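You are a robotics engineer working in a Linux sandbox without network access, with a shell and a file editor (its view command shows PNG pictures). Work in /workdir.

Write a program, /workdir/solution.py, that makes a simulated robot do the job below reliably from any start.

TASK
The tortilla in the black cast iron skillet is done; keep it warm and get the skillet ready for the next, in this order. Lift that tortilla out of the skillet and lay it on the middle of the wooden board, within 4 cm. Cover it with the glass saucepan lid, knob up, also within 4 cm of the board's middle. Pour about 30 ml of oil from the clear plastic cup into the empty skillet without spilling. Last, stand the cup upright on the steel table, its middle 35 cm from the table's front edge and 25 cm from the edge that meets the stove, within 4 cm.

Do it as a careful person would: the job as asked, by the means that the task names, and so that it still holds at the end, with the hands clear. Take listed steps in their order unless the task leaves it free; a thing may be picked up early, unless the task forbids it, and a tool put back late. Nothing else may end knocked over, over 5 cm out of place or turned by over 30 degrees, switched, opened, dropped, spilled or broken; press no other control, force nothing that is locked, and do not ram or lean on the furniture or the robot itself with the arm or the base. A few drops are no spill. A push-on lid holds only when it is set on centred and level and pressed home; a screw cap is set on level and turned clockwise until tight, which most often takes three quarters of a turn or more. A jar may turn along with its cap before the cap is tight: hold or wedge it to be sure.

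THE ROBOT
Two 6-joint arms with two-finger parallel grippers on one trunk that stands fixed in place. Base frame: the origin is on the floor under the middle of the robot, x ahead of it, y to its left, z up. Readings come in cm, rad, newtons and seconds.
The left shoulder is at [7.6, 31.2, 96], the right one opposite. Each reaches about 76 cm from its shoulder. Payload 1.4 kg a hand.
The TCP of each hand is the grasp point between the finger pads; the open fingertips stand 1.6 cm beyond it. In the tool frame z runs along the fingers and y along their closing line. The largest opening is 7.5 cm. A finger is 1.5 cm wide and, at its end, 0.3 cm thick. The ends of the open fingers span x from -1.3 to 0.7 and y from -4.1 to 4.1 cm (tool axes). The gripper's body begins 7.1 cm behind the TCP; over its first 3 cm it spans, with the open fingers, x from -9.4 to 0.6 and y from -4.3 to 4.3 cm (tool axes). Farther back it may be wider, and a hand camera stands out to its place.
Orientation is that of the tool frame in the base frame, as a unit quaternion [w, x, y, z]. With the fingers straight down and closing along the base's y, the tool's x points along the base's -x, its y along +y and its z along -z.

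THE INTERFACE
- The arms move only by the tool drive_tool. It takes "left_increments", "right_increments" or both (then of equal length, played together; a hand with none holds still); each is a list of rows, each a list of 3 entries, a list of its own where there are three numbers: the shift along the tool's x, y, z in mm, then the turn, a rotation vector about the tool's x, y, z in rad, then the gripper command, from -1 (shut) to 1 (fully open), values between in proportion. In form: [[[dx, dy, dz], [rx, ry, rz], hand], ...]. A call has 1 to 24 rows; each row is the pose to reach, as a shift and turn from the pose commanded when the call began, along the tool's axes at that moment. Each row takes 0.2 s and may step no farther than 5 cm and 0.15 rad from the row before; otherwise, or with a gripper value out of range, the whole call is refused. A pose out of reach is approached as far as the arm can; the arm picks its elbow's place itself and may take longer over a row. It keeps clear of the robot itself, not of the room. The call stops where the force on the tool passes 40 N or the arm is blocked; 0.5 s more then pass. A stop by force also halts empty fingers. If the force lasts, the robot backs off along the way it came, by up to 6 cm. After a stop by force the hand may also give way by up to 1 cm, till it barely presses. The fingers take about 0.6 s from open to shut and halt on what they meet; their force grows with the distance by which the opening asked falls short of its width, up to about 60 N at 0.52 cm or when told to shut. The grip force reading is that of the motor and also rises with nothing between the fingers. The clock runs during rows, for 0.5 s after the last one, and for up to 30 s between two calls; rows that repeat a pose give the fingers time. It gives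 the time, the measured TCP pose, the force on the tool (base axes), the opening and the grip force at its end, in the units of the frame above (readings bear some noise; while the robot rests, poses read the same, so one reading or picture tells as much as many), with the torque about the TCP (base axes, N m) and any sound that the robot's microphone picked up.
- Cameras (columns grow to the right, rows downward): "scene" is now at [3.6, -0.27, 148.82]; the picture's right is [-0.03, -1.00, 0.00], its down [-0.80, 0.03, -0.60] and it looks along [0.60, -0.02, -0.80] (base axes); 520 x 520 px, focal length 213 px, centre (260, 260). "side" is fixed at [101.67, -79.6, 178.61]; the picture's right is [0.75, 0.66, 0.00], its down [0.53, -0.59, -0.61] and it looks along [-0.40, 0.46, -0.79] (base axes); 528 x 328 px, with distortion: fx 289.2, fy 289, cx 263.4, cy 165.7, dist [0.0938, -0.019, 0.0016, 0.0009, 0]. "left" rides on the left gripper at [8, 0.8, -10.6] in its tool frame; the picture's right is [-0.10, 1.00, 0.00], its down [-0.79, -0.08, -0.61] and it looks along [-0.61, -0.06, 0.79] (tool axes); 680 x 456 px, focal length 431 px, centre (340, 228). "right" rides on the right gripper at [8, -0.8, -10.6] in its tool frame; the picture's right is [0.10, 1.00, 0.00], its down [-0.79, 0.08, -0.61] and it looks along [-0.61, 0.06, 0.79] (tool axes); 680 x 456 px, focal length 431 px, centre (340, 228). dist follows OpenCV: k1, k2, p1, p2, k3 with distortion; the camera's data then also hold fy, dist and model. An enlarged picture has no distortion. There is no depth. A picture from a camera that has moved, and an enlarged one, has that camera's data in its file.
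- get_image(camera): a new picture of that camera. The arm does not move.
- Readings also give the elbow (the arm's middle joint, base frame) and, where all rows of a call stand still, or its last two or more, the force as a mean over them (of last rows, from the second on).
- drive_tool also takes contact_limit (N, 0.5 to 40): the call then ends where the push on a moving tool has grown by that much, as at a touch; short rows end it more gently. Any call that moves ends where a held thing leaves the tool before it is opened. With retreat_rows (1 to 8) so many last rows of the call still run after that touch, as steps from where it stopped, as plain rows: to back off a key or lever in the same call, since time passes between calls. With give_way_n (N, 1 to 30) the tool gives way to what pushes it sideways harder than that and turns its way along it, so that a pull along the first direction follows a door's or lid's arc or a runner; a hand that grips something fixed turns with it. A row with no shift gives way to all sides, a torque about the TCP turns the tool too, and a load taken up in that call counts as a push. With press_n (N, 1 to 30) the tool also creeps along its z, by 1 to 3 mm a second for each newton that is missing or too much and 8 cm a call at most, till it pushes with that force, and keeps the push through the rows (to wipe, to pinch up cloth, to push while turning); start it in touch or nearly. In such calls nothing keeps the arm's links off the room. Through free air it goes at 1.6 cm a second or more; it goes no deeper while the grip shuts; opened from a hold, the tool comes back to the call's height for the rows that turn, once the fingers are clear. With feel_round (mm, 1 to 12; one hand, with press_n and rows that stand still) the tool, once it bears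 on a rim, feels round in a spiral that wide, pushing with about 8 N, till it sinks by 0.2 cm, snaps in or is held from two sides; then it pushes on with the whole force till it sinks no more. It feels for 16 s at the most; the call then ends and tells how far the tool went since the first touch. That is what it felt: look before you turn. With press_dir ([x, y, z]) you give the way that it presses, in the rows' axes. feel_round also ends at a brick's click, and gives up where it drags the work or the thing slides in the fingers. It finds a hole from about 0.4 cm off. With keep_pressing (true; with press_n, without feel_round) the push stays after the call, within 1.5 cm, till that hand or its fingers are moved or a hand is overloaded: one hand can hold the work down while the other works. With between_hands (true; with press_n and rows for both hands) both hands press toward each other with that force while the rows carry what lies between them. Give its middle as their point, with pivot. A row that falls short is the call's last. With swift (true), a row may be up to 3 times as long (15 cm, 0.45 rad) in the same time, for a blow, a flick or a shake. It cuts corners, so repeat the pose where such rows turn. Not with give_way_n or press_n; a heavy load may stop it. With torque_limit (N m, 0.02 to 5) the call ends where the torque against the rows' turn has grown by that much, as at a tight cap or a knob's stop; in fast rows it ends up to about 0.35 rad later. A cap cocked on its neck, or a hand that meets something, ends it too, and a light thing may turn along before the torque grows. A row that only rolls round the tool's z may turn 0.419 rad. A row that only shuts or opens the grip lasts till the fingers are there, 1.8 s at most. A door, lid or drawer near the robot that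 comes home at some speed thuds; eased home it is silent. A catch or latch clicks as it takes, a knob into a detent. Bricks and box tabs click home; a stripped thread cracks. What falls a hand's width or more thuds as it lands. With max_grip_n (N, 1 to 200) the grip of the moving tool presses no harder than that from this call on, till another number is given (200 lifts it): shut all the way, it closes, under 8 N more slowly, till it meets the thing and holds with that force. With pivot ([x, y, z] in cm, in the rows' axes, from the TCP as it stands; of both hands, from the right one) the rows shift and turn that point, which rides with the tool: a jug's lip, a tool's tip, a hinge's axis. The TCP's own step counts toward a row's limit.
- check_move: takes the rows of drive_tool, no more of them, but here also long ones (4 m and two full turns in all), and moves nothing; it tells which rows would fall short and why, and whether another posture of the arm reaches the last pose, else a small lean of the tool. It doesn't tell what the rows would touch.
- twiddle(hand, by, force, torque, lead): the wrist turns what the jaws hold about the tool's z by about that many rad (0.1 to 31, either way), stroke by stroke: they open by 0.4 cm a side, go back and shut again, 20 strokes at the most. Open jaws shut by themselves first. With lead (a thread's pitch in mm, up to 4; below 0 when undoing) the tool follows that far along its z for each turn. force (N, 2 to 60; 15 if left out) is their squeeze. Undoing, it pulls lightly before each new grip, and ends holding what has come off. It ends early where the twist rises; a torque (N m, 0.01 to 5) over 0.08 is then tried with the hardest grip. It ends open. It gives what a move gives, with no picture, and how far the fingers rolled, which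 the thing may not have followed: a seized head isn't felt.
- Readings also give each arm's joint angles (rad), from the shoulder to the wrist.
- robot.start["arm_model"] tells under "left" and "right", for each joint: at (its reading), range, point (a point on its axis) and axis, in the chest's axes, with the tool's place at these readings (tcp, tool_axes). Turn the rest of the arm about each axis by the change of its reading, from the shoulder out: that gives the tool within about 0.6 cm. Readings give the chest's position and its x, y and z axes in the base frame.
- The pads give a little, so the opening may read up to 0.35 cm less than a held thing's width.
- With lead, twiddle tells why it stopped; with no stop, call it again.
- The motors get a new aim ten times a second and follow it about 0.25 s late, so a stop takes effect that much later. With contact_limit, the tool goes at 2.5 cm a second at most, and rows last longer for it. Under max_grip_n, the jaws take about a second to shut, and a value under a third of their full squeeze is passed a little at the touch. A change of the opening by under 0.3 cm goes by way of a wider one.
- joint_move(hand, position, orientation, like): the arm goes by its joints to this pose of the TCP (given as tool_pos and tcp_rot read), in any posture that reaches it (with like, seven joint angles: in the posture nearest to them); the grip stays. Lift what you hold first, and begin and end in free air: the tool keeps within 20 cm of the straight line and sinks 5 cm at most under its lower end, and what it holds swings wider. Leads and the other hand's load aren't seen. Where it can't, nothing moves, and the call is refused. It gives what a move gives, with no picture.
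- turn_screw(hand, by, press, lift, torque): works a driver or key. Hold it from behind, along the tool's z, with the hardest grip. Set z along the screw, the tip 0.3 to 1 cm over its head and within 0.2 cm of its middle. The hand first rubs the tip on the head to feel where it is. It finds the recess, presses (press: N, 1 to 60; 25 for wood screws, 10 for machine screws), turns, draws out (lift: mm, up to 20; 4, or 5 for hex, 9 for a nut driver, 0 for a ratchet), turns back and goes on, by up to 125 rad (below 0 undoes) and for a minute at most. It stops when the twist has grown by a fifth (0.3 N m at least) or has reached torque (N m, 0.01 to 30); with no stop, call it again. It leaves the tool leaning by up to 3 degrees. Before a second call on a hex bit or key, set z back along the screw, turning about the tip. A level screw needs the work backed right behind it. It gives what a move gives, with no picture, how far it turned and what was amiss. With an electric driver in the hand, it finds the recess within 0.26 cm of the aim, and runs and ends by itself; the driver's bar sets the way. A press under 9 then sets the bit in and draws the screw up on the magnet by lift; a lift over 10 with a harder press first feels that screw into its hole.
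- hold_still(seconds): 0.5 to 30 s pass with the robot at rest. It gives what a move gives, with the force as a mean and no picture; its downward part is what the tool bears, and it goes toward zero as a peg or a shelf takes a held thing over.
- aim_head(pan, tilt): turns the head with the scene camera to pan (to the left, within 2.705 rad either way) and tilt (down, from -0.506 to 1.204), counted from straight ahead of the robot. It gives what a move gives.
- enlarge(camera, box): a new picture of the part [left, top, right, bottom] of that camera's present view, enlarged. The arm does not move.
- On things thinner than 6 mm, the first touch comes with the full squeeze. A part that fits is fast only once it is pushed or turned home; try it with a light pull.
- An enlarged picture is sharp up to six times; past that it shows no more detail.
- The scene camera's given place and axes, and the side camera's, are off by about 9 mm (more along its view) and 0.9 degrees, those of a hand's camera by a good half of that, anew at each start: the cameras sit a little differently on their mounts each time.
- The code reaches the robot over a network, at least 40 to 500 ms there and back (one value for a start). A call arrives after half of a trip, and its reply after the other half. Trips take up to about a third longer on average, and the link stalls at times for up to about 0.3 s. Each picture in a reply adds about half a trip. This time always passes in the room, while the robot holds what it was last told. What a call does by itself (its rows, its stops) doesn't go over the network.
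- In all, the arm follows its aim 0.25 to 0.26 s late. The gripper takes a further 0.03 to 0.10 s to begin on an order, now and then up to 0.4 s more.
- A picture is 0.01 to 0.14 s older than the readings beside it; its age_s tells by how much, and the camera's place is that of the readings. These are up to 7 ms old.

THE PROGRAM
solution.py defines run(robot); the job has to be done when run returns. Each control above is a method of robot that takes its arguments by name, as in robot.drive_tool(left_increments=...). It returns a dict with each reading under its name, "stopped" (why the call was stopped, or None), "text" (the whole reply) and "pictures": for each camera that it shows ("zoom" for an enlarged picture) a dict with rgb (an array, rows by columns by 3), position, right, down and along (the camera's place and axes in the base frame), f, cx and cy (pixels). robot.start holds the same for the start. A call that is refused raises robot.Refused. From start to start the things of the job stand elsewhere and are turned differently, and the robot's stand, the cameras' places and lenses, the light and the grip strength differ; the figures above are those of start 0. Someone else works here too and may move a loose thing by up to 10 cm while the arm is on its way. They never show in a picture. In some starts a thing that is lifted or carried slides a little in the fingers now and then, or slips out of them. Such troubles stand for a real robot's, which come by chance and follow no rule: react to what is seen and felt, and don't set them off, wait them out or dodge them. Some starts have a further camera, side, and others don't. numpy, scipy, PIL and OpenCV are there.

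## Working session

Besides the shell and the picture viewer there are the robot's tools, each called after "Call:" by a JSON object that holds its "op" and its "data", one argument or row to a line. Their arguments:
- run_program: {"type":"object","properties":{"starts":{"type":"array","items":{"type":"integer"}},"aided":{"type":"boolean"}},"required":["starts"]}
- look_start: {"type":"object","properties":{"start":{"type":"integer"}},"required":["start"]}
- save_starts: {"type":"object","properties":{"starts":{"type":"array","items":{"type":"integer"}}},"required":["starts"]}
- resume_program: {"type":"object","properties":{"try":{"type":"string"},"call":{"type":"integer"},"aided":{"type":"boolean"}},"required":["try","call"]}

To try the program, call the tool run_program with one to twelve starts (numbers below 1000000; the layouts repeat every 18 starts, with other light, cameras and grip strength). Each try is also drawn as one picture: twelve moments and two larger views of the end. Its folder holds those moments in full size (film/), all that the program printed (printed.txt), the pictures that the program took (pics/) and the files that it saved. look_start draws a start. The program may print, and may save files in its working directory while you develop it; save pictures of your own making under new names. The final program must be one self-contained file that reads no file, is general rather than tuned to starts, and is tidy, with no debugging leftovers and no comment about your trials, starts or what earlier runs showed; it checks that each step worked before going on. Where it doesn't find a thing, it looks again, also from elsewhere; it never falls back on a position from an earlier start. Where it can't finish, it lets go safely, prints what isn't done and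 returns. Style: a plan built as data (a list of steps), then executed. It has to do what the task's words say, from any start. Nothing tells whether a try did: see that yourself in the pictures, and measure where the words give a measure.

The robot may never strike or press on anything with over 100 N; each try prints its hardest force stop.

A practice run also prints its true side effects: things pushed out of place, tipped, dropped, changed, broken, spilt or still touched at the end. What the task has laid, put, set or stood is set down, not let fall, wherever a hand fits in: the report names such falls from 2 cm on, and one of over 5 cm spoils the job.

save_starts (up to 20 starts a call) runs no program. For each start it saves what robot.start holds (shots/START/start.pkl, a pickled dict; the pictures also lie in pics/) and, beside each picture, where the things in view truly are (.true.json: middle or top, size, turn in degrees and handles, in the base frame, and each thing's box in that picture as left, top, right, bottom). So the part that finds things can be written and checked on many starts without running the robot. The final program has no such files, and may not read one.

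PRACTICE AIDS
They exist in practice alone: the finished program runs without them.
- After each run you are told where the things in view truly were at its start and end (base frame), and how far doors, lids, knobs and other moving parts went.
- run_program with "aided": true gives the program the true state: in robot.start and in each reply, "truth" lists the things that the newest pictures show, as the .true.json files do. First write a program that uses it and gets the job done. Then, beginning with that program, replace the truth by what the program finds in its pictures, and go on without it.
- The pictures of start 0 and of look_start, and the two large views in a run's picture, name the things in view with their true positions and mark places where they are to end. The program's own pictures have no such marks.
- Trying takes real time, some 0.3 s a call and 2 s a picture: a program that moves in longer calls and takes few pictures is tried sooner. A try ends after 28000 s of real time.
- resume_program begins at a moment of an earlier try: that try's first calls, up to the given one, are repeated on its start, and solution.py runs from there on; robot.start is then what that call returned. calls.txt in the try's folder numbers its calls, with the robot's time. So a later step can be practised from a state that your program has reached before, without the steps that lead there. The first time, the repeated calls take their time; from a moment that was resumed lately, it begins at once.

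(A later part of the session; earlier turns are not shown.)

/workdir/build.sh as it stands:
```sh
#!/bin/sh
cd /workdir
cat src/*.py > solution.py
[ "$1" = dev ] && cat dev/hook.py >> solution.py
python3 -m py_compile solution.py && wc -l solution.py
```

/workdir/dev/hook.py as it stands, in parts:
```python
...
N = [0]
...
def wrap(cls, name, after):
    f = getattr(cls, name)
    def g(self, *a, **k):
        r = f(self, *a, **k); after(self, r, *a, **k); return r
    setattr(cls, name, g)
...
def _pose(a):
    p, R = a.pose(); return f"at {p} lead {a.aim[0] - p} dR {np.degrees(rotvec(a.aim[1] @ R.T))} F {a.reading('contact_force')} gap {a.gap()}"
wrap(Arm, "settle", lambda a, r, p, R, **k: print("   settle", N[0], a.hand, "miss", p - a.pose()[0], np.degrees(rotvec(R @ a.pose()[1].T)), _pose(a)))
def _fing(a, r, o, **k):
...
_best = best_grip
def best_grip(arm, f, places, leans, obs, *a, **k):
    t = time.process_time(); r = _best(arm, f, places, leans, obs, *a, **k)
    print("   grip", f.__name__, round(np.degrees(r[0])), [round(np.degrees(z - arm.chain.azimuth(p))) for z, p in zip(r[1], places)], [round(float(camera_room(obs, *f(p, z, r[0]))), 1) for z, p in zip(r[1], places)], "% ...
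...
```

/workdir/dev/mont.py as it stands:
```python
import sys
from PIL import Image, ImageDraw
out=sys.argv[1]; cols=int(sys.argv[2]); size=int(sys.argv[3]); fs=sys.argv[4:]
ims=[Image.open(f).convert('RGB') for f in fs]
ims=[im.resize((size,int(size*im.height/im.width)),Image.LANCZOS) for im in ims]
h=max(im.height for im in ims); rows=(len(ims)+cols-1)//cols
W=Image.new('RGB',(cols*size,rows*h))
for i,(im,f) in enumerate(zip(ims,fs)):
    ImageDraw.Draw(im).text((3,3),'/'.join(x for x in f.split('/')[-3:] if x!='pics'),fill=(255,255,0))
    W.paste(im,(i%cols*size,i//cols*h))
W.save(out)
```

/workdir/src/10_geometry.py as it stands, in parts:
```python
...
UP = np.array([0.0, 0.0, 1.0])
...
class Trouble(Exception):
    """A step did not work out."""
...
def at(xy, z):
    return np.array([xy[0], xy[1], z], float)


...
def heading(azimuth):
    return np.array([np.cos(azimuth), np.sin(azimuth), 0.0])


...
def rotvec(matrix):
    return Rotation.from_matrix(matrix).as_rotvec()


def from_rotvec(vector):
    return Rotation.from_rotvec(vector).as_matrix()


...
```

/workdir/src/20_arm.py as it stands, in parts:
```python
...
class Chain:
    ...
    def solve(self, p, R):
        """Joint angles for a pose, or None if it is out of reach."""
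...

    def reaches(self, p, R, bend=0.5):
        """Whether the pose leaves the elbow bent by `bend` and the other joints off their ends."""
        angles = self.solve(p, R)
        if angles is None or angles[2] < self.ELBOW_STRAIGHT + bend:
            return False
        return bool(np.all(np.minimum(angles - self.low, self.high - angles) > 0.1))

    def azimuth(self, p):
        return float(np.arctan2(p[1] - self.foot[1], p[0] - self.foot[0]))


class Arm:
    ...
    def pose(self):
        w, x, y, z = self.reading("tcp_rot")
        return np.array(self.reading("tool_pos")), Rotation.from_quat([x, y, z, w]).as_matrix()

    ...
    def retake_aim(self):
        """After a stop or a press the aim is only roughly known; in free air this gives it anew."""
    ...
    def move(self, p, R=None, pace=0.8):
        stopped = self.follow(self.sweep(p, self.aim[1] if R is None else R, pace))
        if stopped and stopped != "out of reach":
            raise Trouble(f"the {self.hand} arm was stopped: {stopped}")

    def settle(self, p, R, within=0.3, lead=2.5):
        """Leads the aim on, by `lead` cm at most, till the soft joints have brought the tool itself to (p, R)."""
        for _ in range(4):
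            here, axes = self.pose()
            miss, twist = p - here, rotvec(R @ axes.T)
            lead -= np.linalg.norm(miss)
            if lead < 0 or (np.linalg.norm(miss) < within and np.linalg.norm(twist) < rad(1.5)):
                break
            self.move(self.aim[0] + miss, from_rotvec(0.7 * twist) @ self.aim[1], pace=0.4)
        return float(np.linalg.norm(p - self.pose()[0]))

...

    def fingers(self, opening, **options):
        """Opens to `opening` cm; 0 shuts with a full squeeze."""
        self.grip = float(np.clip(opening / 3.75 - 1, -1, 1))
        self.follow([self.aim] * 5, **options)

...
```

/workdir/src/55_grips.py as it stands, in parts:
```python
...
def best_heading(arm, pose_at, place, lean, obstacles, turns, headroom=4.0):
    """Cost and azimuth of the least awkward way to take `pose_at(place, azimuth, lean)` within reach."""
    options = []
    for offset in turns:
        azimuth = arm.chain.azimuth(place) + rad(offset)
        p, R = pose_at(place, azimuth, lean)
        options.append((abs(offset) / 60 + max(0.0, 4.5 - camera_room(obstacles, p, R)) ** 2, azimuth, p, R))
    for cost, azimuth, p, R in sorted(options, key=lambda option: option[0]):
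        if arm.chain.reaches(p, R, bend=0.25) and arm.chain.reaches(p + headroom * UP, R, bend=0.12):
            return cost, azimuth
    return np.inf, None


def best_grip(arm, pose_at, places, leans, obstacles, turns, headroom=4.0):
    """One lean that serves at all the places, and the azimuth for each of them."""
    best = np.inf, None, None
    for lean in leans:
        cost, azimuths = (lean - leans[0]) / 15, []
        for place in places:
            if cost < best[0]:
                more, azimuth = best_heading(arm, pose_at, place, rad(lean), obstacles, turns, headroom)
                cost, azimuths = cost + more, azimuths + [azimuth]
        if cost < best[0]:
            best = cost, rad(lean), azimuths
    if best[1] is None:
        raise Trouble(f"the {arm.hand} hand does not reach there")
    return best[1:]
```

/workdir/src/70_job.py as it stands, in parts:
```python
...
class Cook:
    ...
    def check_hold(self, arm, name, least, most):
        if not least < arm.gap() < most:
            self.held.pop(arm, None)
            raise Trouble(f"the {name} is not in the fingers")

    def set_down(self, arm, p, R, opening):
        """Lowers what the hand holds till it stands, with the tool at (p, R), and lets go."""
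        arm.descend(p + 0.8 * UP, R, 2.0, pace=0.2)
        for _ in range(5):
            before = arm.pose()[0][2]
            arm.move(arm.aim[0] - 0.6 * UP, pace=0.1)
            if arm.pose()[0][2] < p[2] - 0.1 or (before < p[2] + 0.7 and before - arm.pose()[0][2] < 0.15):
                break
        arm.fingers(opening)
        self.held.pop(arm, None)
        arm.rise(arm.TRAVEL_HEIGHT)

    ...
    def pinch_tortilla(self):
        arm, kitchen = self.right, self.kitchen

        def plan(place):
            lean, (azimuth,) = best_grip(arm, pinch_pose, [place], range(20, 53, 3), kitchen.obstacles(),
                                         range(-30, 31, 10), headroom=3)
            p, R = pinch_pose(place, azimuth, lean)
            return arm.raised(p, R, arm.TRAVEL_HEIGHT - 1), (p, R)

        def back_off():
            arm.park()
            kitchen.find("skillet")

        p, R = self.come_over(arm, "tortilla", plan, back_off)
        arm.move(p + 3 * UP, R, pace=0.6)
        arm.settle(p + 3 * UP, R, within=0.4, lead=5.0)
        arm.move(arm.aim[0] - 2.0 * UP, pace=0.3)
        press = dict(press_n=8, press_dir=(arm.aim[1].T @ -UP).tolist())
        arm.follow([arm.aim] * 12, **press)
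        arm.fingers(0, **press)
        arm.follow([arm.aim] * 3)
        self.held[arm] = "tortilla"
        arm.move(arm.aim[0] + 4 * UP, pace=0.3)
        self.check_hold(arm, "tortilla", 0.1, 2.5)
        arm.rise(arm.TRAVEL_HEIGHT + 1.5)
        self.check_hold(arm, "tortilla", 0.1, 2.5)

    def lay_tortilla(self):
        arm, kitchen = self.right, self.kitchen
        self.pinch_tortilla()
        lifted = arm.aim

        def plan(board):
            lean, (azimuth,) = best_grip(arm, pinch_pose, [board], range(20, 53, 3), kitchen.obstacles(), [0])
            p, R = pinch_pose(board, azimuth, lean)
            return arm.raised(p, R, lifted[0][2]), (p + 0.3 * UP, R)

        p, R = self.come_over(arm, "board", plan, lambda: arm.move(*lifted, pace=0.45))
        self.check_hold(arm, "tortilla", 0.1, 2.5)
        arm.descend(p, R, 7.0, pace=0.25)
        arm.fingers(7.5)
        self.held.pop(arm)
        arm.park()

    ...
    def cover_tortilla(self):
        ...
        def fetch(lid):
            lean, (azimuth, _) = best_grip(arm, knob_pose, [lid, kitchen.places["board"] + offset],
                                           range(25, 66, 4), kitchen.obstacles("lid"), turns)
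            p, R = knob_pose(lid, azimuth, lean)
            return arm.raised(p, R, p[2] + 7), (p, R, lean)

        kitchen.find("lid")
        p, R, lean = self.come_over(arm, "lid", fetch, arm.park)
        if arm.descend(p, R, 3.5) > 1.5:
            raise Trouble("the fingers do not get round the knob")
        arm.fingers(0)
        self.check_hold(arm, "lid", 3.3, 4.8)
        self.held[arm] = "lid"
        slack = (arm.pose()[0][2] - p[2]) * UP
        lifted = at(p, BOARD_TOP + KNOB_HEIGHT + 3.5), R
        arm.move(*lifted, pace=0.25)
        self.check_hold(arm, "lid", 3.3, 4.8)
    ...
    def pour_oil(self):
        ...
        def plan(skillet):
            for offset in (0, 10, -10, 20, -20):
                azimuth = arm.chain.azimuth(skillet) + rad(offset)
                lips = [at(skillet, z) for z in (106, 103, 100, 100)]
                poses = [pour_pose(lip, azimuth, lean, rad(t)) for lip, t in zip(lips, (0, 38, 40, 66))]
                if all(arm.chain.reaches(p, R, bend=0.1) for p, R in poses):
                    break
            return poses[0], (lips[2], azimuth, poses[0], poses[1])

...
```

Call:
{"op": "run_program", "data": {
  "starts": [0],
  "aided": true
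}}

```text
start 0: the program ran to its end; ended at 184 s after 107 calls; force stops 0; side effects: none; picture: runs/012_start0/film.png
truly, at the start (base frame, cm): tortilla middle [56.0, -42.5, 90.6], its own corners [[59.5, -48.6, 90.6], [62.0, -39.1, 90.6], [52.5, -36.4, 90.6], [49.9, -46.0, 90.6]], 100% lying open; board top [44.0, -8.0, 92.2], turned -90.0 degrees; saucepan lid middle [44.1, 29.1, 92.9], turned 1.0 degrees; deli cup middle [68.1, -8.7, 93.8], turned 8.0 degrees; cast iron skillet middle [59.0, -48.3, 93.4], turned -59.0 degrees; steel table top [70.0, 48.1, 90.0], turned -90.0 degrees; hot plate knob middle [48.2, -44.0, 80.0], turned to 180.0 degrees (shut 0.0, open 180.0); wooden board middle [44.0, -8.0, 91.1], turned -90.0 degrees; middle drawer middle [46.9, 48.2, 75.4], slid to 0.0 (shut 0.0, open 38.0); cooler handle middle [60.7, 59.5, 100.0], turned to 112.0 degrees (shut 112.0, open 0.0); offset spatula middle [42.0, 74.9, 91.4], turned -90.0 degrees; right drawer middle [46.9, 0.9, 75.4], slid to 0.0 (shut 0.0, open 38.0)
truly, at the end (base frame, cm): tortilla middle [43.3, -7.6, 92.3], its own corners [[50.2, -9.3, 92.3], [45.0, -0.9, 92.3], [36.5, -6.0, 92.3], [41.7, -14.4, 92.3]], 100% lying open; board top [44.0, -8.0, 92.2], turned -90.0 degrees; saucepan lid middle [44.5, -8.9, 95.3], turned -42.0 degrees; deli cup middle [68.1, -8.7, 93.8], turned 8.0 degrees; cast iron skillet middle [59.0, -48.3, 93.4], turned -59.0 degrees; steel table top [70.0, 48.1, 90.0], turned -90.0 degrees; wooden board middle [44.0, -8.0, 91.1], turned -90.0 degrees; right drawer middle [46.9, 0.9, 75.4], slid to 0.0 (shut 0.0, open 38.0); plastic sheet middle [91.1, 0.5, 90.3], its own corners [[101.3, 3.8, 90.0], [87.4, 10.5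, 90.2], [81.2, -2.9, 90.0], [94.7, -9.6, 90.7]], 100% lying open; offset spatula middle [42.0, 74.9, 91.4], turned -90.0 degrees; middle drawer middle [46.9, 48.2, 75.4], slid to 0.0 (shut 0.0, open 38.0); cooler handle middle [60.7, 59.5, 100.0], turned to 112.0 degrees (shut 112.0, open 0.0); press lever middle [75.9, 34.1, 93.9], turned to 183.0 degrees (shut 0.0, open 183.0); tortilla press middle [93.9, 27.6, 92.9], turned 160.0 degrees
truly, parts that move: hot plate knob turns from 0 (shut) to 180 (open) degrees: 180 at the start, 180 to 180 on the way, 180 at the end; middle drawer slides from 0 (shut) to 380 (open) mm: 0 at the start, 0 to 0 on the way, 0 at the end; cooler handle turns from 112 (shut) to 0 (open) degrees: 112 at the start, 112 to 112 on the way, 112 at the end; right drawer slides from 0 (shut) to 380 (open) mm: 0 at the start, 0 to 0 on the way, 0 at the end; press lever turns from 0 (shut) to 183 (open) degrees: 183 at the start, 183 to 183 on the way, 183 at the end; cooler lid turns from 0 (shut) to 108 (open) degrees: -0 at the start, -0 to -0 on the way, -0 at the end
 True 0.69 lid [44.1, 29.1, 92.9] tilt 0 z [90.0, 95.8] open 
   settle 72 left miss [ 0.02 -0.07 -0.25] [ 0.13  0.24 -0.13] at [44.34 28.93 98.87] lead [ 0.02 -0.07 -0.25] dR [ 0.13  0.24 -0.13] F [4.0, 0.7, 2.6] gap 7.49
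   settle 74 left miss [0.07 0.03 0.19] [-0.09 -0.01 -0.19] at [44.29 28.83 94.93] lead [-0.05 -0.04 -0.37] dR [ 0.    0.42 -0.28] F [-1.4, 0.6, 1.5] gap 7.49
   fingers 75 left 0 at [44.41 28.81 94.97] lead [-0.17 -0.02 -0.41] dR [0.16 0.78 0.01] F [-0.1, -0.6, 1.6] gap 3.95
       lid [44.2, 28.9, 92.9] tilt 0 z [90.0, 95.8] open 
   hold 75 at [44.41 28.81 94.97] lead [-0.17 -0.02 -0.41] dR [0.16 0.78 0.01] F [-0.1, -0.6, 1.6] gap 3.95 lid [44.2, 28.9, 92.9] tilt 0 z [90.0, 95.8] open 
   hold 76 at [43.5  28.79 99.85] lead [0.86 0.07 1.05] dR [-0.09 -2.98  0.06] F [0.2, 1.0, -2.7] gap 3.95 lid [43.1, 28.9, 97.7] tilt 3 z [94.2, 101.2] open 
   grip knob_pose 33 [0] [9.7] 0.0s
   still 80 board True 0.64 board [44.0, -8.0, 91.1] tilt 0 z [90.0, 92.2] open 
   hold 80 at [43.09 -7.41 99.82] lead [ 0.45 -0.51  1.08] dR [-1.63 -1.81 -0.26] F [-5.8, 5.5, -6.2] gap 3.95 lid [43.2, -7.4, 97.4] tilt 3 z [93.8, 101.0] open 
   settle 82 left miss [ 0.13 -0.12  0.18] [-0.8  -0.98 -0.13] at [43.41 -7.8  99.79] lead [ 0.49 -0.53  1.81] dR [-2.22 -2.51 -0.38] F [-9.8, 9.9, -9.4] gap 3.95
   settle 83 left miss [-0.17  0.17 -0.03] [-0.62 -0.82 -0.13] at [43.71 -8.09 98.  ] lead [ 0.32 -0.37  1.78] dR [-2.03 -2.35 -0.37] F [5.3, -5.2, 1.2] gap 3.95
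   fingers 87 left 7.5 at [44.16 -8.62 97.7 ] lead [-0.13  0.16  0.28] dR [ 0.14 -0.09 -0.09] F [4.3, -3.7, 1.2] gap 7.46
       lid [44.5, -8.9, 95.3] tilt 0 z [92.4, 98.2] open 
   see 92 board True 0.88 [44.06 -8.5  92.2 ] [ 0.06 -0.5 ]
   see 94 lid True 0.82 [44.86 -9.39 92.2 ] [ 0.36 -0.49]
cover the tortilla with the lid True
   see 96 skillet True 0.72 [ 55.82 -43.54  90.  ] [ 0.12 -0.73]
   see 100 cup True 0.89 [68.66 -9.19 90.  ] [ 0.56 -0.49]
      depth 1.8799999999999994
   grip wall_pose 52 [30, 50] [4.7, 4.8] 0.2s
   still 104 cup True 0.66 cup [68.1, -8.7, 93.8] tilt 0 z [90.0, 97.7] open 
   settle 106 right miss [-0.06  0.08  0.38] [ 0.18 -0.12  0.15] at [65.11 -5.13 99.82] lead [ 0.02  0.3  -0.31] dR [0.1  0.05 0.57] F [-2.4, -0.7, -0.7] gap 4.13
   settle 107 right miss [0.31 0.17 1.67] [ 0.97 -2.02  0.18] at [64.74 -5.22 95.03] lead [0.34 0.47 1.36] dR [ 0.9  -1.84  0.6 ] F [-4.0, -2.0, -1.8] gap 4.13
pour the oil into the skillet TROUBLE the fingers do not get round the cup's wall
```

```bash
cd /workdir && head -40 runs/012_start0/printed.txt | cut -c1-220; grep -n joint_move runs/012_start0/calls.txt | cut -c1-200
```

```text
take the hands out of the view True
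   see 8 board True 0.74 [44.42 -8.92 92.2 ] [ 0.42 -0.92]
   fingers 9 right 0 at [ 22.74 -51.06 104.88] lead [ 0.04 -0.08  0.12] dR [-0.47 -0.52 -0.6 ] F [1.0, -1.4, 1.8] gap 0.0
       tortilla [56.0, -42.5, 90.6] tilt None z 90.6 open 1.0 | cup [68.1, -8.7, 93.8] tilt 0 z [90.0, 97.7] open 
   grip <lambda> 15 [0] [13.2] 0.0s
line the head camera up with the hands True
   see 17 board True 0.90 [44.04 -8.5  92.2 ] [ 0.04 -0.5 ]
   see 21 skillet True 0.71 [ 55.85 -43.56  90.  ] [ 0.14 -0.75]
   see 25 tortilla True 0.85 [ 55.94 -43.16  90.5 ] [-0.06 -0.66]
   see 29 lid True 0.71 [44.68 28.89 90.  ] [ 0.58 -0.21]
   see 33 cup True 0.89 [68.66 -9.2  90.  ] [ 0.56 -0.5 ]
      depth 1.8399999999999994
   spot [65.17 -6.   90.  ] handle 301.5
find the things and the table's edges True
   grip pinch_pose 20 [0] [5.0] 0.0s
   still 40 tortilla True 0.88 tortilla [56.0, -42.5, 90.6] tilt None z 90.6 open 1.0
   settle 42 right miss [-0.01  0.09  0.1 ] [-0.13  0.23  0.02] at [ 53.24 -42.54  95.2 ] lead [ 0.13  0.18 -0.68] dR [-0.16  0.71 -0.05] F [-0.8, 0.4, 1.9] gap 7.49
   fingers 45 right 0 at [ 55.41 -43.    91.76] lead [0. 0. 0.] dR [ 2.08  7.01 -0.14] F [2.8, -0.7, 9.9] gap 0.73
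       tortilla [57.8, -43.7, 91.3] tilt None z 93.9 open 0.7 | cup [68.1, -8.7, 93.8] tilt 0 z [90.0, 97.7] open 
   hold 47 at [ 53.84 -42.56  92.64] lead [ 1.57 -0.44  3.12] dR [ 0.78  2.22 -0.28] F [-6.0, 1.0, -1.1] gap 0.32 tortilla [56.2, -43.2, 91.6] tilt None z 95.0 open 0.64
   hold 50 at [ 44.98 -40.22 101.13] lead [-0.01  0.01  0.02] dR [0.1  0.01 0.15] F [2.6, -0.5, 1.2] gap 0.32 tortilla [47.1, -41.2, 99.0] tilt None z 103.6 open 0.28
   grip pinch_pose 20 [0] [9.0] 0.0s
   still 54 board True 0.78 board [44.0, -8.0, 91.1] tilt 0 z [90.0, 92.2] open 
   hold 54 at [ 41.59 -10.05 101.17] lead [ 0.02  0.17 -0.02] dR [-0.01 -0.03  0.88] F [-4.3, -2.2, -3.7] gap 0.32 tortilla [43.4, -8.6, 99.0] tilt None z 103.6 open 0.29
   settle 55 right miss [0.03 0.19 0.05] [-0.01 -0.03  0.88] at [ 41.58 -10.07 101.25] lead [0.03 0.19 0.05] dR [-0.01 -0.03  0.88] F [-4.1, -2.2, -3.4] gap 0.32
   settle 58 right miss [-0.22 -0.1  -0.03] [-0.54  1.06  0.24] at [41.83 -9.78 94.33] lead [-0.77 -0.33 -0.49] dR [-1.05  1.74  1.26] F [4.0, 2.5, 3.9] gap 0.32
   fingers 59 right 7.5 at [ 41.44 -10.02  94.23] lead [-0.38 -0.09 -0.39] dR [-0.33  0.88  0.5 ] F [-0.1, -0.7, 0.9] gap 7.42
       tortilla [43.3, -7.7, 92.4] tilt None z 93.5 open 1.0 | cup [68.1, -8.7, 93.8] tilt 0 z [90.0, 97.7] open 
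   see 64 board True 0.90 [44.06 -8.5  92.2 ] [ 0.06 -0.5 ]
   see 66 tortilla True 0.90 [43.75 -8.14 92.2 ] [ 0.45 -0.44]
lay the tortilla on the middle of the board True
   see 68 lid True 0.72 [44.67 28.85 90.  ] [ 0.57 -0.25]
   grip knob_pose 33 [0, 0] [9.7, 9.7] 0.1s
   still 71 lid True 0.69 lid [44.1, 29.1, 92.9] tilt 0 z [90.0, 95.8] open 
   settle 72 left miss [ 0.02 -0.07 -0.25] [ 0.13  0.24 -0.13] at [44.34 28.93 98.87] lead [ 0.02 -0.07 -0.25] dR [ 0.13  0.24 -0.13] F [4.0, 0.7, 2.6] gap 7.49
   settle 74 left miss [0.07 0.03 0.19] [-0.09 -0.01 -0.19] at [44.29 28.83 94.93] lead [-0.05 -0.04 -0.37] dR [ 0.    0.42 -0.28] F [-1.4, 0.6, 1.5] gap 7.49
   fingers 75 left 0 at [44.41 28.81 94.97] lead [-0.17 -0.02 -0.41] dR [0.16 0.78 0.01] F [-0.1, -0.6, 1.6] gap 3.95
       lid [44.2, 28.9, 92.9] tilt 0 z [90.0, 95.8] open 
   hold 75 at [44.41 28.81 94.97] lead [-0.17 -0.02 -0.41] dR [0.16 0.78 0.01] F [-0.1, -0.6, 1.6] gap 3.95 lid [44.2, 28.9, 92.9] tilt 0 z [90.0, 95.8] open 
   hold 76 at [43.5  28.79 99.85] lead [0.86 0.07 1.05] dR [-0.09 -2.98  0.06] F [0.2, 1.0, -2.7] gap 3.95 lid [43.1, 28.9, 97.7] tilt 3 z [94.2, 101.2] open 
50:50 82.4 s joint_move
```

View /workdir/runs/012_start0/film.png

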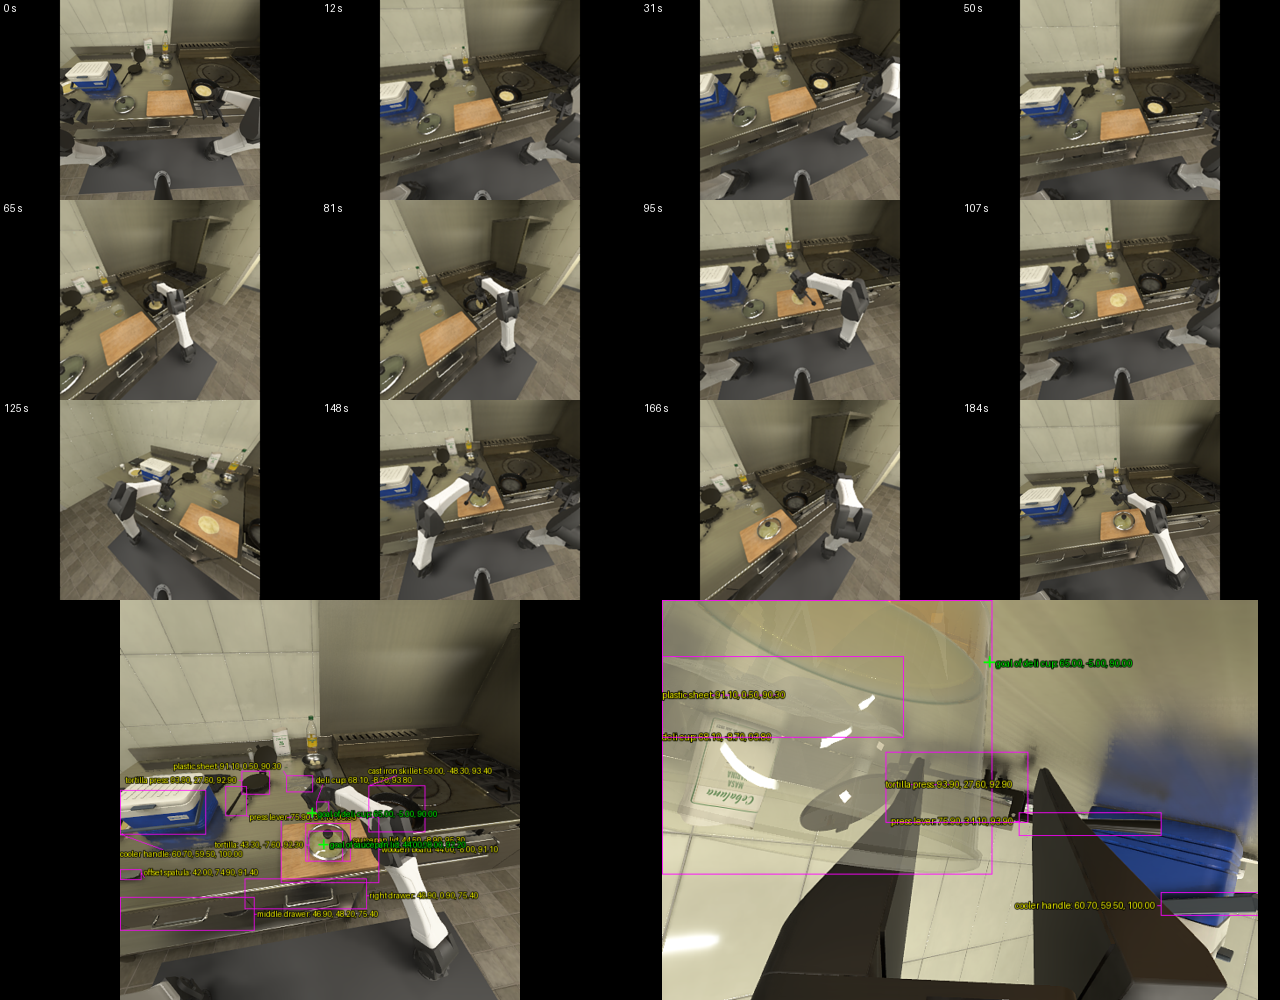

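```bash
cd /workdir && python3 - <<'EOF'
s=open('src/20_arm.py').read()
a=s.index('    def reaches(self'); b=s.index('    def azimuth(self')
s=s[:a]+'''    def slack(self, p, R):
        """How far the elbow stays from straight at a pose, in rad; 0 where the pose is out of reach."""
        angles = self.solve(p, R)
        if angles is None or np.minimum(angles - self.low, self.high - angles).min() < 0.1:
            return 0.0
        return float(angles[2] - self.ELBOW_STRAIGHT)

'''+s[b:]
a=s.index('    def settle(self'); b=s.index('    def fingers(self')
s=s[:a]+'''    def lead_to(self, p, R, pace):
        """Shifts the aim by what the tool lacks of (p, R), which keeps the lead that the soft joints need."""
        here, axes = self.pose()
        self.move(self.aim[0] + p - here, from_rotvec(0.8 * rotvec(R @ axes.T)) @ self.aim[1], pace)
        return p - self.pose()[0]

    def descend(self, p, R, heights, pace=0.3):
        """Comes straight down by way of these heights over (p, R). Returns False if something is in the way."""
        self.move(p + heights[0] * UP, R, pace=2 * pace)
        for height in heights[1:]:
            miss = self.lead_to(p + height * UP, R, pace)
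            if miss[2] < -1.3:
                return False
        for _ in range(2):
            if np.linalg.norm(miss) > 0.35:
                miss = self.lead_to(p + heights[-1] * UP, R, pace)
        return np.linalg.norm(miss) < 1.2

    def raised(self, p, R, z):
        """The pose at height z over p, drawn in toward the robot as far as the reach demands."""
        inward = -heading(self.chain.azimuth(p))
        for shift in range(0, 16):
            if self.chain.slack(at(p, z) + shift * inward, R) > 0.2:
                return at(p, z) + shift * inward, R
        return at(p, z), R

    def rise(self, z, pace=0.6):
        """Goes straight up at first, then on to height z."""
        start, R = self.pose()[0], self.aim[1]
        for _ in range(3):
            lacking = min(z, start[2] + 3.5) - self.pose()[0][2]
            if lacking > 1.0:
                self.move(self.aim[0] + lacking * UP, pace=pace / 2)
        self.retake_aim()
        if self.pose()[0][2] < z - 1.0:
            self.move(*self.raised(start, R, z), pace=pace)

'''+s[b:]
open('src/20_arm.py','w').write(s)

s=open('src/55_grips.py').read()
a=s.index('    for cost, azimuth, p, R in sorted'); b=s.index('def best_grip')
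s=s[:a]+'''    best = np.inf, None
    for cost, azimuth, p, R in sorted(options, key=lambda option: option[0]):
        if cost < best[0] and (slack := arm.chain.slack(p + headroom * UP, R)) > 0:
            best = min(best, (cost + 3 * max(0.0, 0.55 - slack), azimuth), key=lambda option: option[0])
    return best


'''+s[b:]
open('src/55_grips.py','w').write(s)

s=open('src/70_job.py').read()
a=s.index('        arm.descend(p + 0.8 * UP'); b=s.index('        arm.fingers(opening)')
s=s[:a]+'''        arm.descend(p, R, (3.5, 2.6, 1.8, 1.2), pace=0.2)
        for _ in range(7):
            here = arm.pose()[0]
            arm.lead_to(at(p, here[2] - 0.5), R, pace=0.1)
            sunk = here[2] - arm.pose()[0][2]
            if here[2] - sunk < p[2] or arm.aim[0][2] < here[2] - 1.8 or (here[2] < p[2] + 0.8 and sunk < 0.12):
                break
'''+s[b:]
s=s.replace('''        arm.move(p + 3 * UP, R, pace=0.6)
        arm.settle(p + 3 * UP, R, within=0.4, lead=5.0)
        arm.move(arm.aim[0] - 2.0 * UP, pace=0.3)
''','''        if not arm.descend(p, R, (3.5, 2.2, 1.0)):
            raise Trouble("the fingers do not get down to the tortilla")
''')
s=s.replace('''        arm.move(arm.aim[0] + 4 * UP, pace=0.3)
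        self.check_hold(arm, "tortilla", 0.1, 2.5)
        arm.rise(arm.TRAVEL_HEIGHT + 1.5)''','''        arm.rise(arm.TRAVEL_HEIGHT)''')
s=s.replace("arm.descend(p, R, 7.0, pace=0.25)","arm.descend(p, R, (5.0, 2.5, 1.0, 0.0), pace=0.25)")
s=s.replace("arm.descend(p, R, 3.5) > 1.5:","not arm.descend(p, R, (3.5, 2.5, 1.6, 0.8, 0.0)):")
s=s.replace("all(arm.chain.reaches(p, R, bend=0.1) for p, R in poses)","all(arm.chain.slack(p, R) > 0.15 for p, R in poses)")
open('src/70_job.py','w').write(s)
s=open('dev/hook.py').read()
s=s.replace('''wrap(Arm, "settle", lambda a, r, p, R, **k: print("   settle", N[0], a.hand, "miss", p - a.pose()[0], np.degrees(rotvec(R @ a.pose()[1].T)), _pose(a)))''',
'''wrap(Arm, "lead_to", lambda a, r, p, R, *x, **k: print("     lead", N[0], a.hand, "miss", r, np.degrees(rotvec(R @ a.pose()[1].T)), _pose(a)))''')
open('dev/hook.py','w').write(s)
EOF
grep -n "reaches\|settle" src/*; ./build.sh dev
```

```text
1062 solution.py
```

Call:
{"op": "run_program", "data": {
  "starts": [0],
  "aided": true
}}

```text
start 0: the program ran to its end; ended at 306 s after 167 calls; force stops 0; side effects: none; picture: runs/013_start0/film.png
truly, at the start (base frame, cm): tortilla middle [56.0, -42.5, 90.6], its own corners [[59.5, -48.6, 90.6], [62.0, -39.1, 90.6], [52.5, -36.4, 90.6], [49.9, -46.0, 90.6]], 100% lying open; board top [44.0, -8.0, 92.2], turned -90.0 degrees; saucepan lid middle [44.1, 29.1, 92.9], turned 1.0 degrees; deli cup middle [68.1, -8.7, 93.8], turned 8.0 degrees; cast iron skillet middle [59.0, -48.3, 93.4], turned -59.0 degrees; steel table top [70.0, 48.1, 90.0], turned -90.0 degrees; hot plate knob middle [48.2, -44.0, 80.0], turned to 180.0 degrees (shut 0.0, open 180.0); wooden board middle [44.0, -8.0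, 91.1], turned -90.0 degrees; middle drawer middle [46.9, 48.2, 75.4], slid to 0.0 (shut 0.0, open 38.0); cooler handle middle [60.7, 59.5, 100.0], turned to 112.0 degrees (shut 112.0, open 0.0); offset spatula middle [42.0, 74.9, 91.4], turned -90.0 degrees; right drawer middle [46.9, 0.9, 75.4], slid to 0.0 (shut 0.0, open 38.0)
truly, at the end (base frame, cm): tortilla middle [43.2, -7.3, 92.3], its own corners [[49.9, -9.5, 92.3], [45.3, -0.8, 92.3], [36.5, -5.2, 92.3], [41.1, -14.0, 92.3]], 100% lying open; board top [44.0, -8.0, 92.2], turned -90.0 degrees; saucepan lid middle [43.4, -7.5, 95.3], turned -43.0 degrees; deli cup middle [65.5, -4.7, 93.8], turned 32.0 degrees; cast iron skillet middle [59.0, -48.3, 93.4], turned -59.0 degrees; steel table top [70.0, 48.1, 90.0], turned -90.0 degrees; hot plate knob middle [48.2, -44.0, 80.0], turned to 180.0 degrees (shut 0.0, open 180.0); offset spatula middle [42.0, 74.9, 91.4], turned -90.0 degrees; middle drawer middle [46.9, 48.2, 75.4], slid to 0.0 (shut 0.0, open 38.0); cooler handle middle [60.7, 59.5, 100.0], turned to 112.0 degrees (shut 112.0, open 0.0)
truly, parts that move: hot plate knob turns from 0 (shut) to 180 (open) degrees: 180 at the start, 180 to 180 on the way, 180 at the end; middle drawer slides from 0 (shut) to 380 (open) mm: 0 at the start, 0 to 0 on the way, 0 at the end; cooler handle turns from 112 (shut) to 0 (open) degrees: 112 at the start, 112 to 112 on the way, 112 at the end; right drawer slides from 0 (shut) to 380 (open) mm: 0 at the start, 0 to 0 on the way, 0 at the end; press lever turns from 0 (shut) to 183 (open) degrees: 183 at the start, 183 to 183 on the way, 183 at the end; cooler lid turns from 0 (shut) to 108 (open) degrees: -0 at the start, -0 to -0 on the way, -0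 at the end
[4.1, -0.9, 1.1] gap 0.35 cup [58.1, -37.0, 101.9] tilt 57 z [93.3, 110.6] open 
   oil 141 t=248.1 17.0 ml tilt 56.7 cup [58.1, -37.0, 101.9] tilt 57 z [93.3, 110.6] open 
   hold 142 at [ 58.4  -37.03 107.84] lead [-0.03 -0.08  1.17] dR [-0.08 -1.8   0.22] F [4.6, -1.6, 0.7] gap 0.35 cup [58.2, -37.0, 102.1] tilt 57 z [93.5, 110.8] open 
   oil 143 t=251.5 27.3 ml tilt 57.7 cup [58.2, -37.0, 102.1] tilt 57 z [93.5, 110.8] open 
   hold 144 at [ 58.35 -37.13 107.86] lead [ 0.01 -0.04  1.2 ] dR [ 0.27 -1.85  0.25] F [3.8, -1.5, 0.0] gap 0.35 cup [58.1, -37.1, 102.1] tilt 57 z [93.5, 110.8] open 
   oil 145 t=254.7 32.1 ml tilt 57.7 cup [58.1, -37.1, 102.1] tilt 57 z [93.5, 110.8] open 
   oil 147 t=257.2 32.1 ml tilt 46.6 cup [58.1, -36.9, 100.5] tilt 47 z [92.2, 108.9] open 
pour the oil into the skillet True
   grip wall_pose 54 [40] [4.3] 0.0s
   hold 152 at [ 60.54  -3.28 104.67] lead [0.15 0.44 0.33] dR [ 0.33 -1.16  0.92] F [-3.0, -1.6, -2.8] gap 0.35 cup [64.9, -5.5, 101.6] tilt 1 z [97.6, 105.6] open 
     lead 154 right miss [ 0.02 -0.03 -0.1 ] [ 0.02 -0.27  0.17] at [60.67 -2.81 99.52] lead [0.26 0.32 1.9 ] dR [ 0.86 -2.63  0.87] F [8.4, 2.8, 0.6] gap 0.35
     lead 155 right miss [-0.   -0.01 -0.46] [-0.08  0.01  0.01] at [60.69 -2.83 99.08] lead [0.26 0.31 1.44] dR [ 0.77 -2.56  0.85] F [1.6, 1.8, 0.0] gap 0.35
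     lead 156 right miss [ 0.01  0.01 -0.05] [-0.08  0.01  0.01] at [60.68 -2.85 98.07] lead [0.27 0.31 1.39] dR [ 0.7  -2.55  0.86] F [7.2, 2.7, 2.1] gap 0.35
     lead 157 right miss [0.04 0.02 0.08] [-0.12 -0.02 -0.12] at [60.65 -2.86 97.49] lead [0.31 0.33 1.47] dR [ 0.6  -2.58  0.73] F [8.0, 2.2, 0.9] gap 0.35
     lead 158 right miss [-0.01 -0.   -0.21] [-0.14  0.03 -0.18] at [60.7  -2.84 97.2 ] lead [0.3  0.32 1.26] dR [ 0.49 -2.55  0.58] F [6.1, 2.4, 1.0] gap 0.35
     lead 159 right miss [-0.02 -0.13 -0.22] [-0.24  0.39 -0.13] at [60.71 -2.71 96.92] lead [0.28 0.19 1.04] dR [ 0.27 -2.17  0.49] F [8.8, 3.1, 1.6] gap 0.35
     lead 160 right miss [-0.15 -0.04 -0.45] [-0.23  0.87 -0.17] at [60.84 -2.8  96.87] lead [0.13 0.14 0.59] dR [ 0.08 -1.37  0.35] F [0.0, 0.4, -0.1] gap 0.35
   fingers 161 right 4.1 at [60.84 -2.81 96.87] lead [0.13 0.15 0.59] dR [-0.05 -1.45  0.38] F [-0.2, 0.0, -0.2] gap 4.06
       tortilla [43.2, -7.3, 92.3] tilt None z 92.3 open 1.0 | cup [65.5, -4.7, 93.8] tilt 0 z [90.0, 97.7] open 
   see 167 cup True 0.85 [65.58 -5.15 90.  ] [ 0.08 -0.45]
      depth 1.7199999999999993
stand the cup on its spot True
```

```bash
cd /workdir && grep -E "oil|grip|skillet there|fingers|TROUBLE" runs/013_start0/printed.txt | cut -c1-170; ls runs/013_start0/pics | grep png | tail -22 | tr '\n' ' '
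```

```text
   fingers 9 right 0 at [ 22.68 -51.11 104.92] lead [ 0.1  -0.03  0.08] dR [-0.36 -0.4  -0.19] F [1.5, -0.4, 0.1] gap 0.0
   grip <lambda> 15 [0] [13.2] 0.0s
   grip pinch_pose 20 [0] [4.9] 0.0s
   fingers 45 right 0 at [ 55.42 -42.9   91.76] lead [0. 0. 0.] dR [2.   6.68 0.05] F [2.4, -0.5, 10.4] gap 0.73
   grip pinch_pose 20 [0] [9.0] 0.0s
   fingers 59 right 7.5 at [41.65 -9.84 94.55] lead [-0.33  0.05 -0.25] dR [-0.3   0.47  0.8 ] F [0.2, 0.3, 1.8] gap 7.49
   grip knob_pose 33 [0, 0] [9.7, 9.7] 0.0s
   fingers 77 left 0 at [44.41 28.88 95.01] lead [-0.13 -0.09 -0.35] dR [ 0.06  0.44 -0.13] F [-2.2, 1.8, 1.2] gap 3.95
   grip knob_pose 33 [0] [9.7] 0.0s
   fingers 89 left 7.5 at [43.51 -7.71 98.13] lead [ 0.3  -0.26  1.6 ] dR [-1.82 -1.8  -0.23] F [3.4, -2.5, -0.9] gap 7.46
   grip wall_pose 54 [30, 40] [4.3, 4.3] 0.2s
   fingers 113 right 0 at [65.04 -4.95 96.82] lead [0.01 0.12 0.4 ] dR [ 0.03 -0.72  0.25] F [-3.5, -0.9, -0.1] gap 0.38
skillet there True
   oil 123 t=213.7 0.0 ml tilt 39.1 cup [58.0, -36.5, 99.5] tilt 39 z [91.6, 107.5] open 
   oil 125 t=217.5 0.0 ml tilt 41.4 cup [58.1, -36.5, 99.7] tilt 42 z [91.6, 107.7] open 
   oil 127 t=221.4 0.0 ml tilt 43.4 cup [58.0, -36.5, 99.9] tilt 43 z [91.7, 108.0] open 
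   oil 129 t=225.2 0.0 ml tilt 45.2 cup [58.0, -36.6, 100.1] tilt 45 z [91.8, 108.4] open 
   oil 131 t=229.0 0.0 ml tilt 47.4 cup [58.1, -36.6, 100.4] tilt 47 z [92.0, 108.8] open 
   oil 133 t=232.8 0.0 ml tilt 49.2 cup [58.1, -36.7, 100.7] tilt 49 z [92.3, 109.2] open 
   oil 135 t=236.6 0.0 ml tilt 51.5 cup [58.1, -36.7, 101.1] tilt 51 z [92.5, 109.6] open 
   oil 137 t=240.5 4.5 ml tilt 53.4 cup [57.9, -36.8, 101.2] tilt 53 z [92.6, 109.8] open 
   oil 139 t=244.2 12.0 ml tilt 55.4 cup [58.0, -37.0, 101.7] tilt 55 z [93.1, 110.3] open 
   oil 141 t=248.1 17.0 ml tilt 56.7 cup [58.1, -37.0, 101.9] tilt 57 z [93.3, 110.6] open 
   oil 143 t=251.5 27.3 ml tilt 57.7 cup [58.2, -37.0, 102.1] tilt 57 z [93.5, 110.8] open 
   oil 145 t=254.7 32.1 ml tilt 57.7 cup [58.1, -37.1, 102.1] tilt 57 z [93.5, 110.8] open 
   oil 147 t=257.2 32.1 ml tilt 46.6 cup [58.1, -36.9, 100.5] tilt 47 z [92.2, 108.9] open 
pour the oil into the skillet True
   grip wall_pose 54 [40] [4.3] 0.0s
   fingers 161 right 4.1 at [60.84 -2.81 96.87] lead [0.13 0.15 0.59] dR [-0.05 -1.45  0.38] F [-0.2, 0.0, -0.2] gap 4.06
101_zoom.png 115_zoom.png 117_zoom.png 119_zoom.png 121_zoom.png 123_zoom.png 128_zoom.png 146_zoom.png 149_zoom.png 151_zoom.png 154_zoom.png 156_zoom.png 158_zoom.png 160_zoom.png 163_zoom.png 165_zoom.png 167_zoom.png 170_zoom.png 172_zoom.png 174_zoom.png 176_zoom.png 199_zoom.png 
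```

```bash
cd /workdir && python3 dev/mont.py pics/a.png 4 480 runs/013_start0/pics/{121,128,146,165,167,170,172,174,176,123,199}_zoom.png
```

```text
(no output)
```

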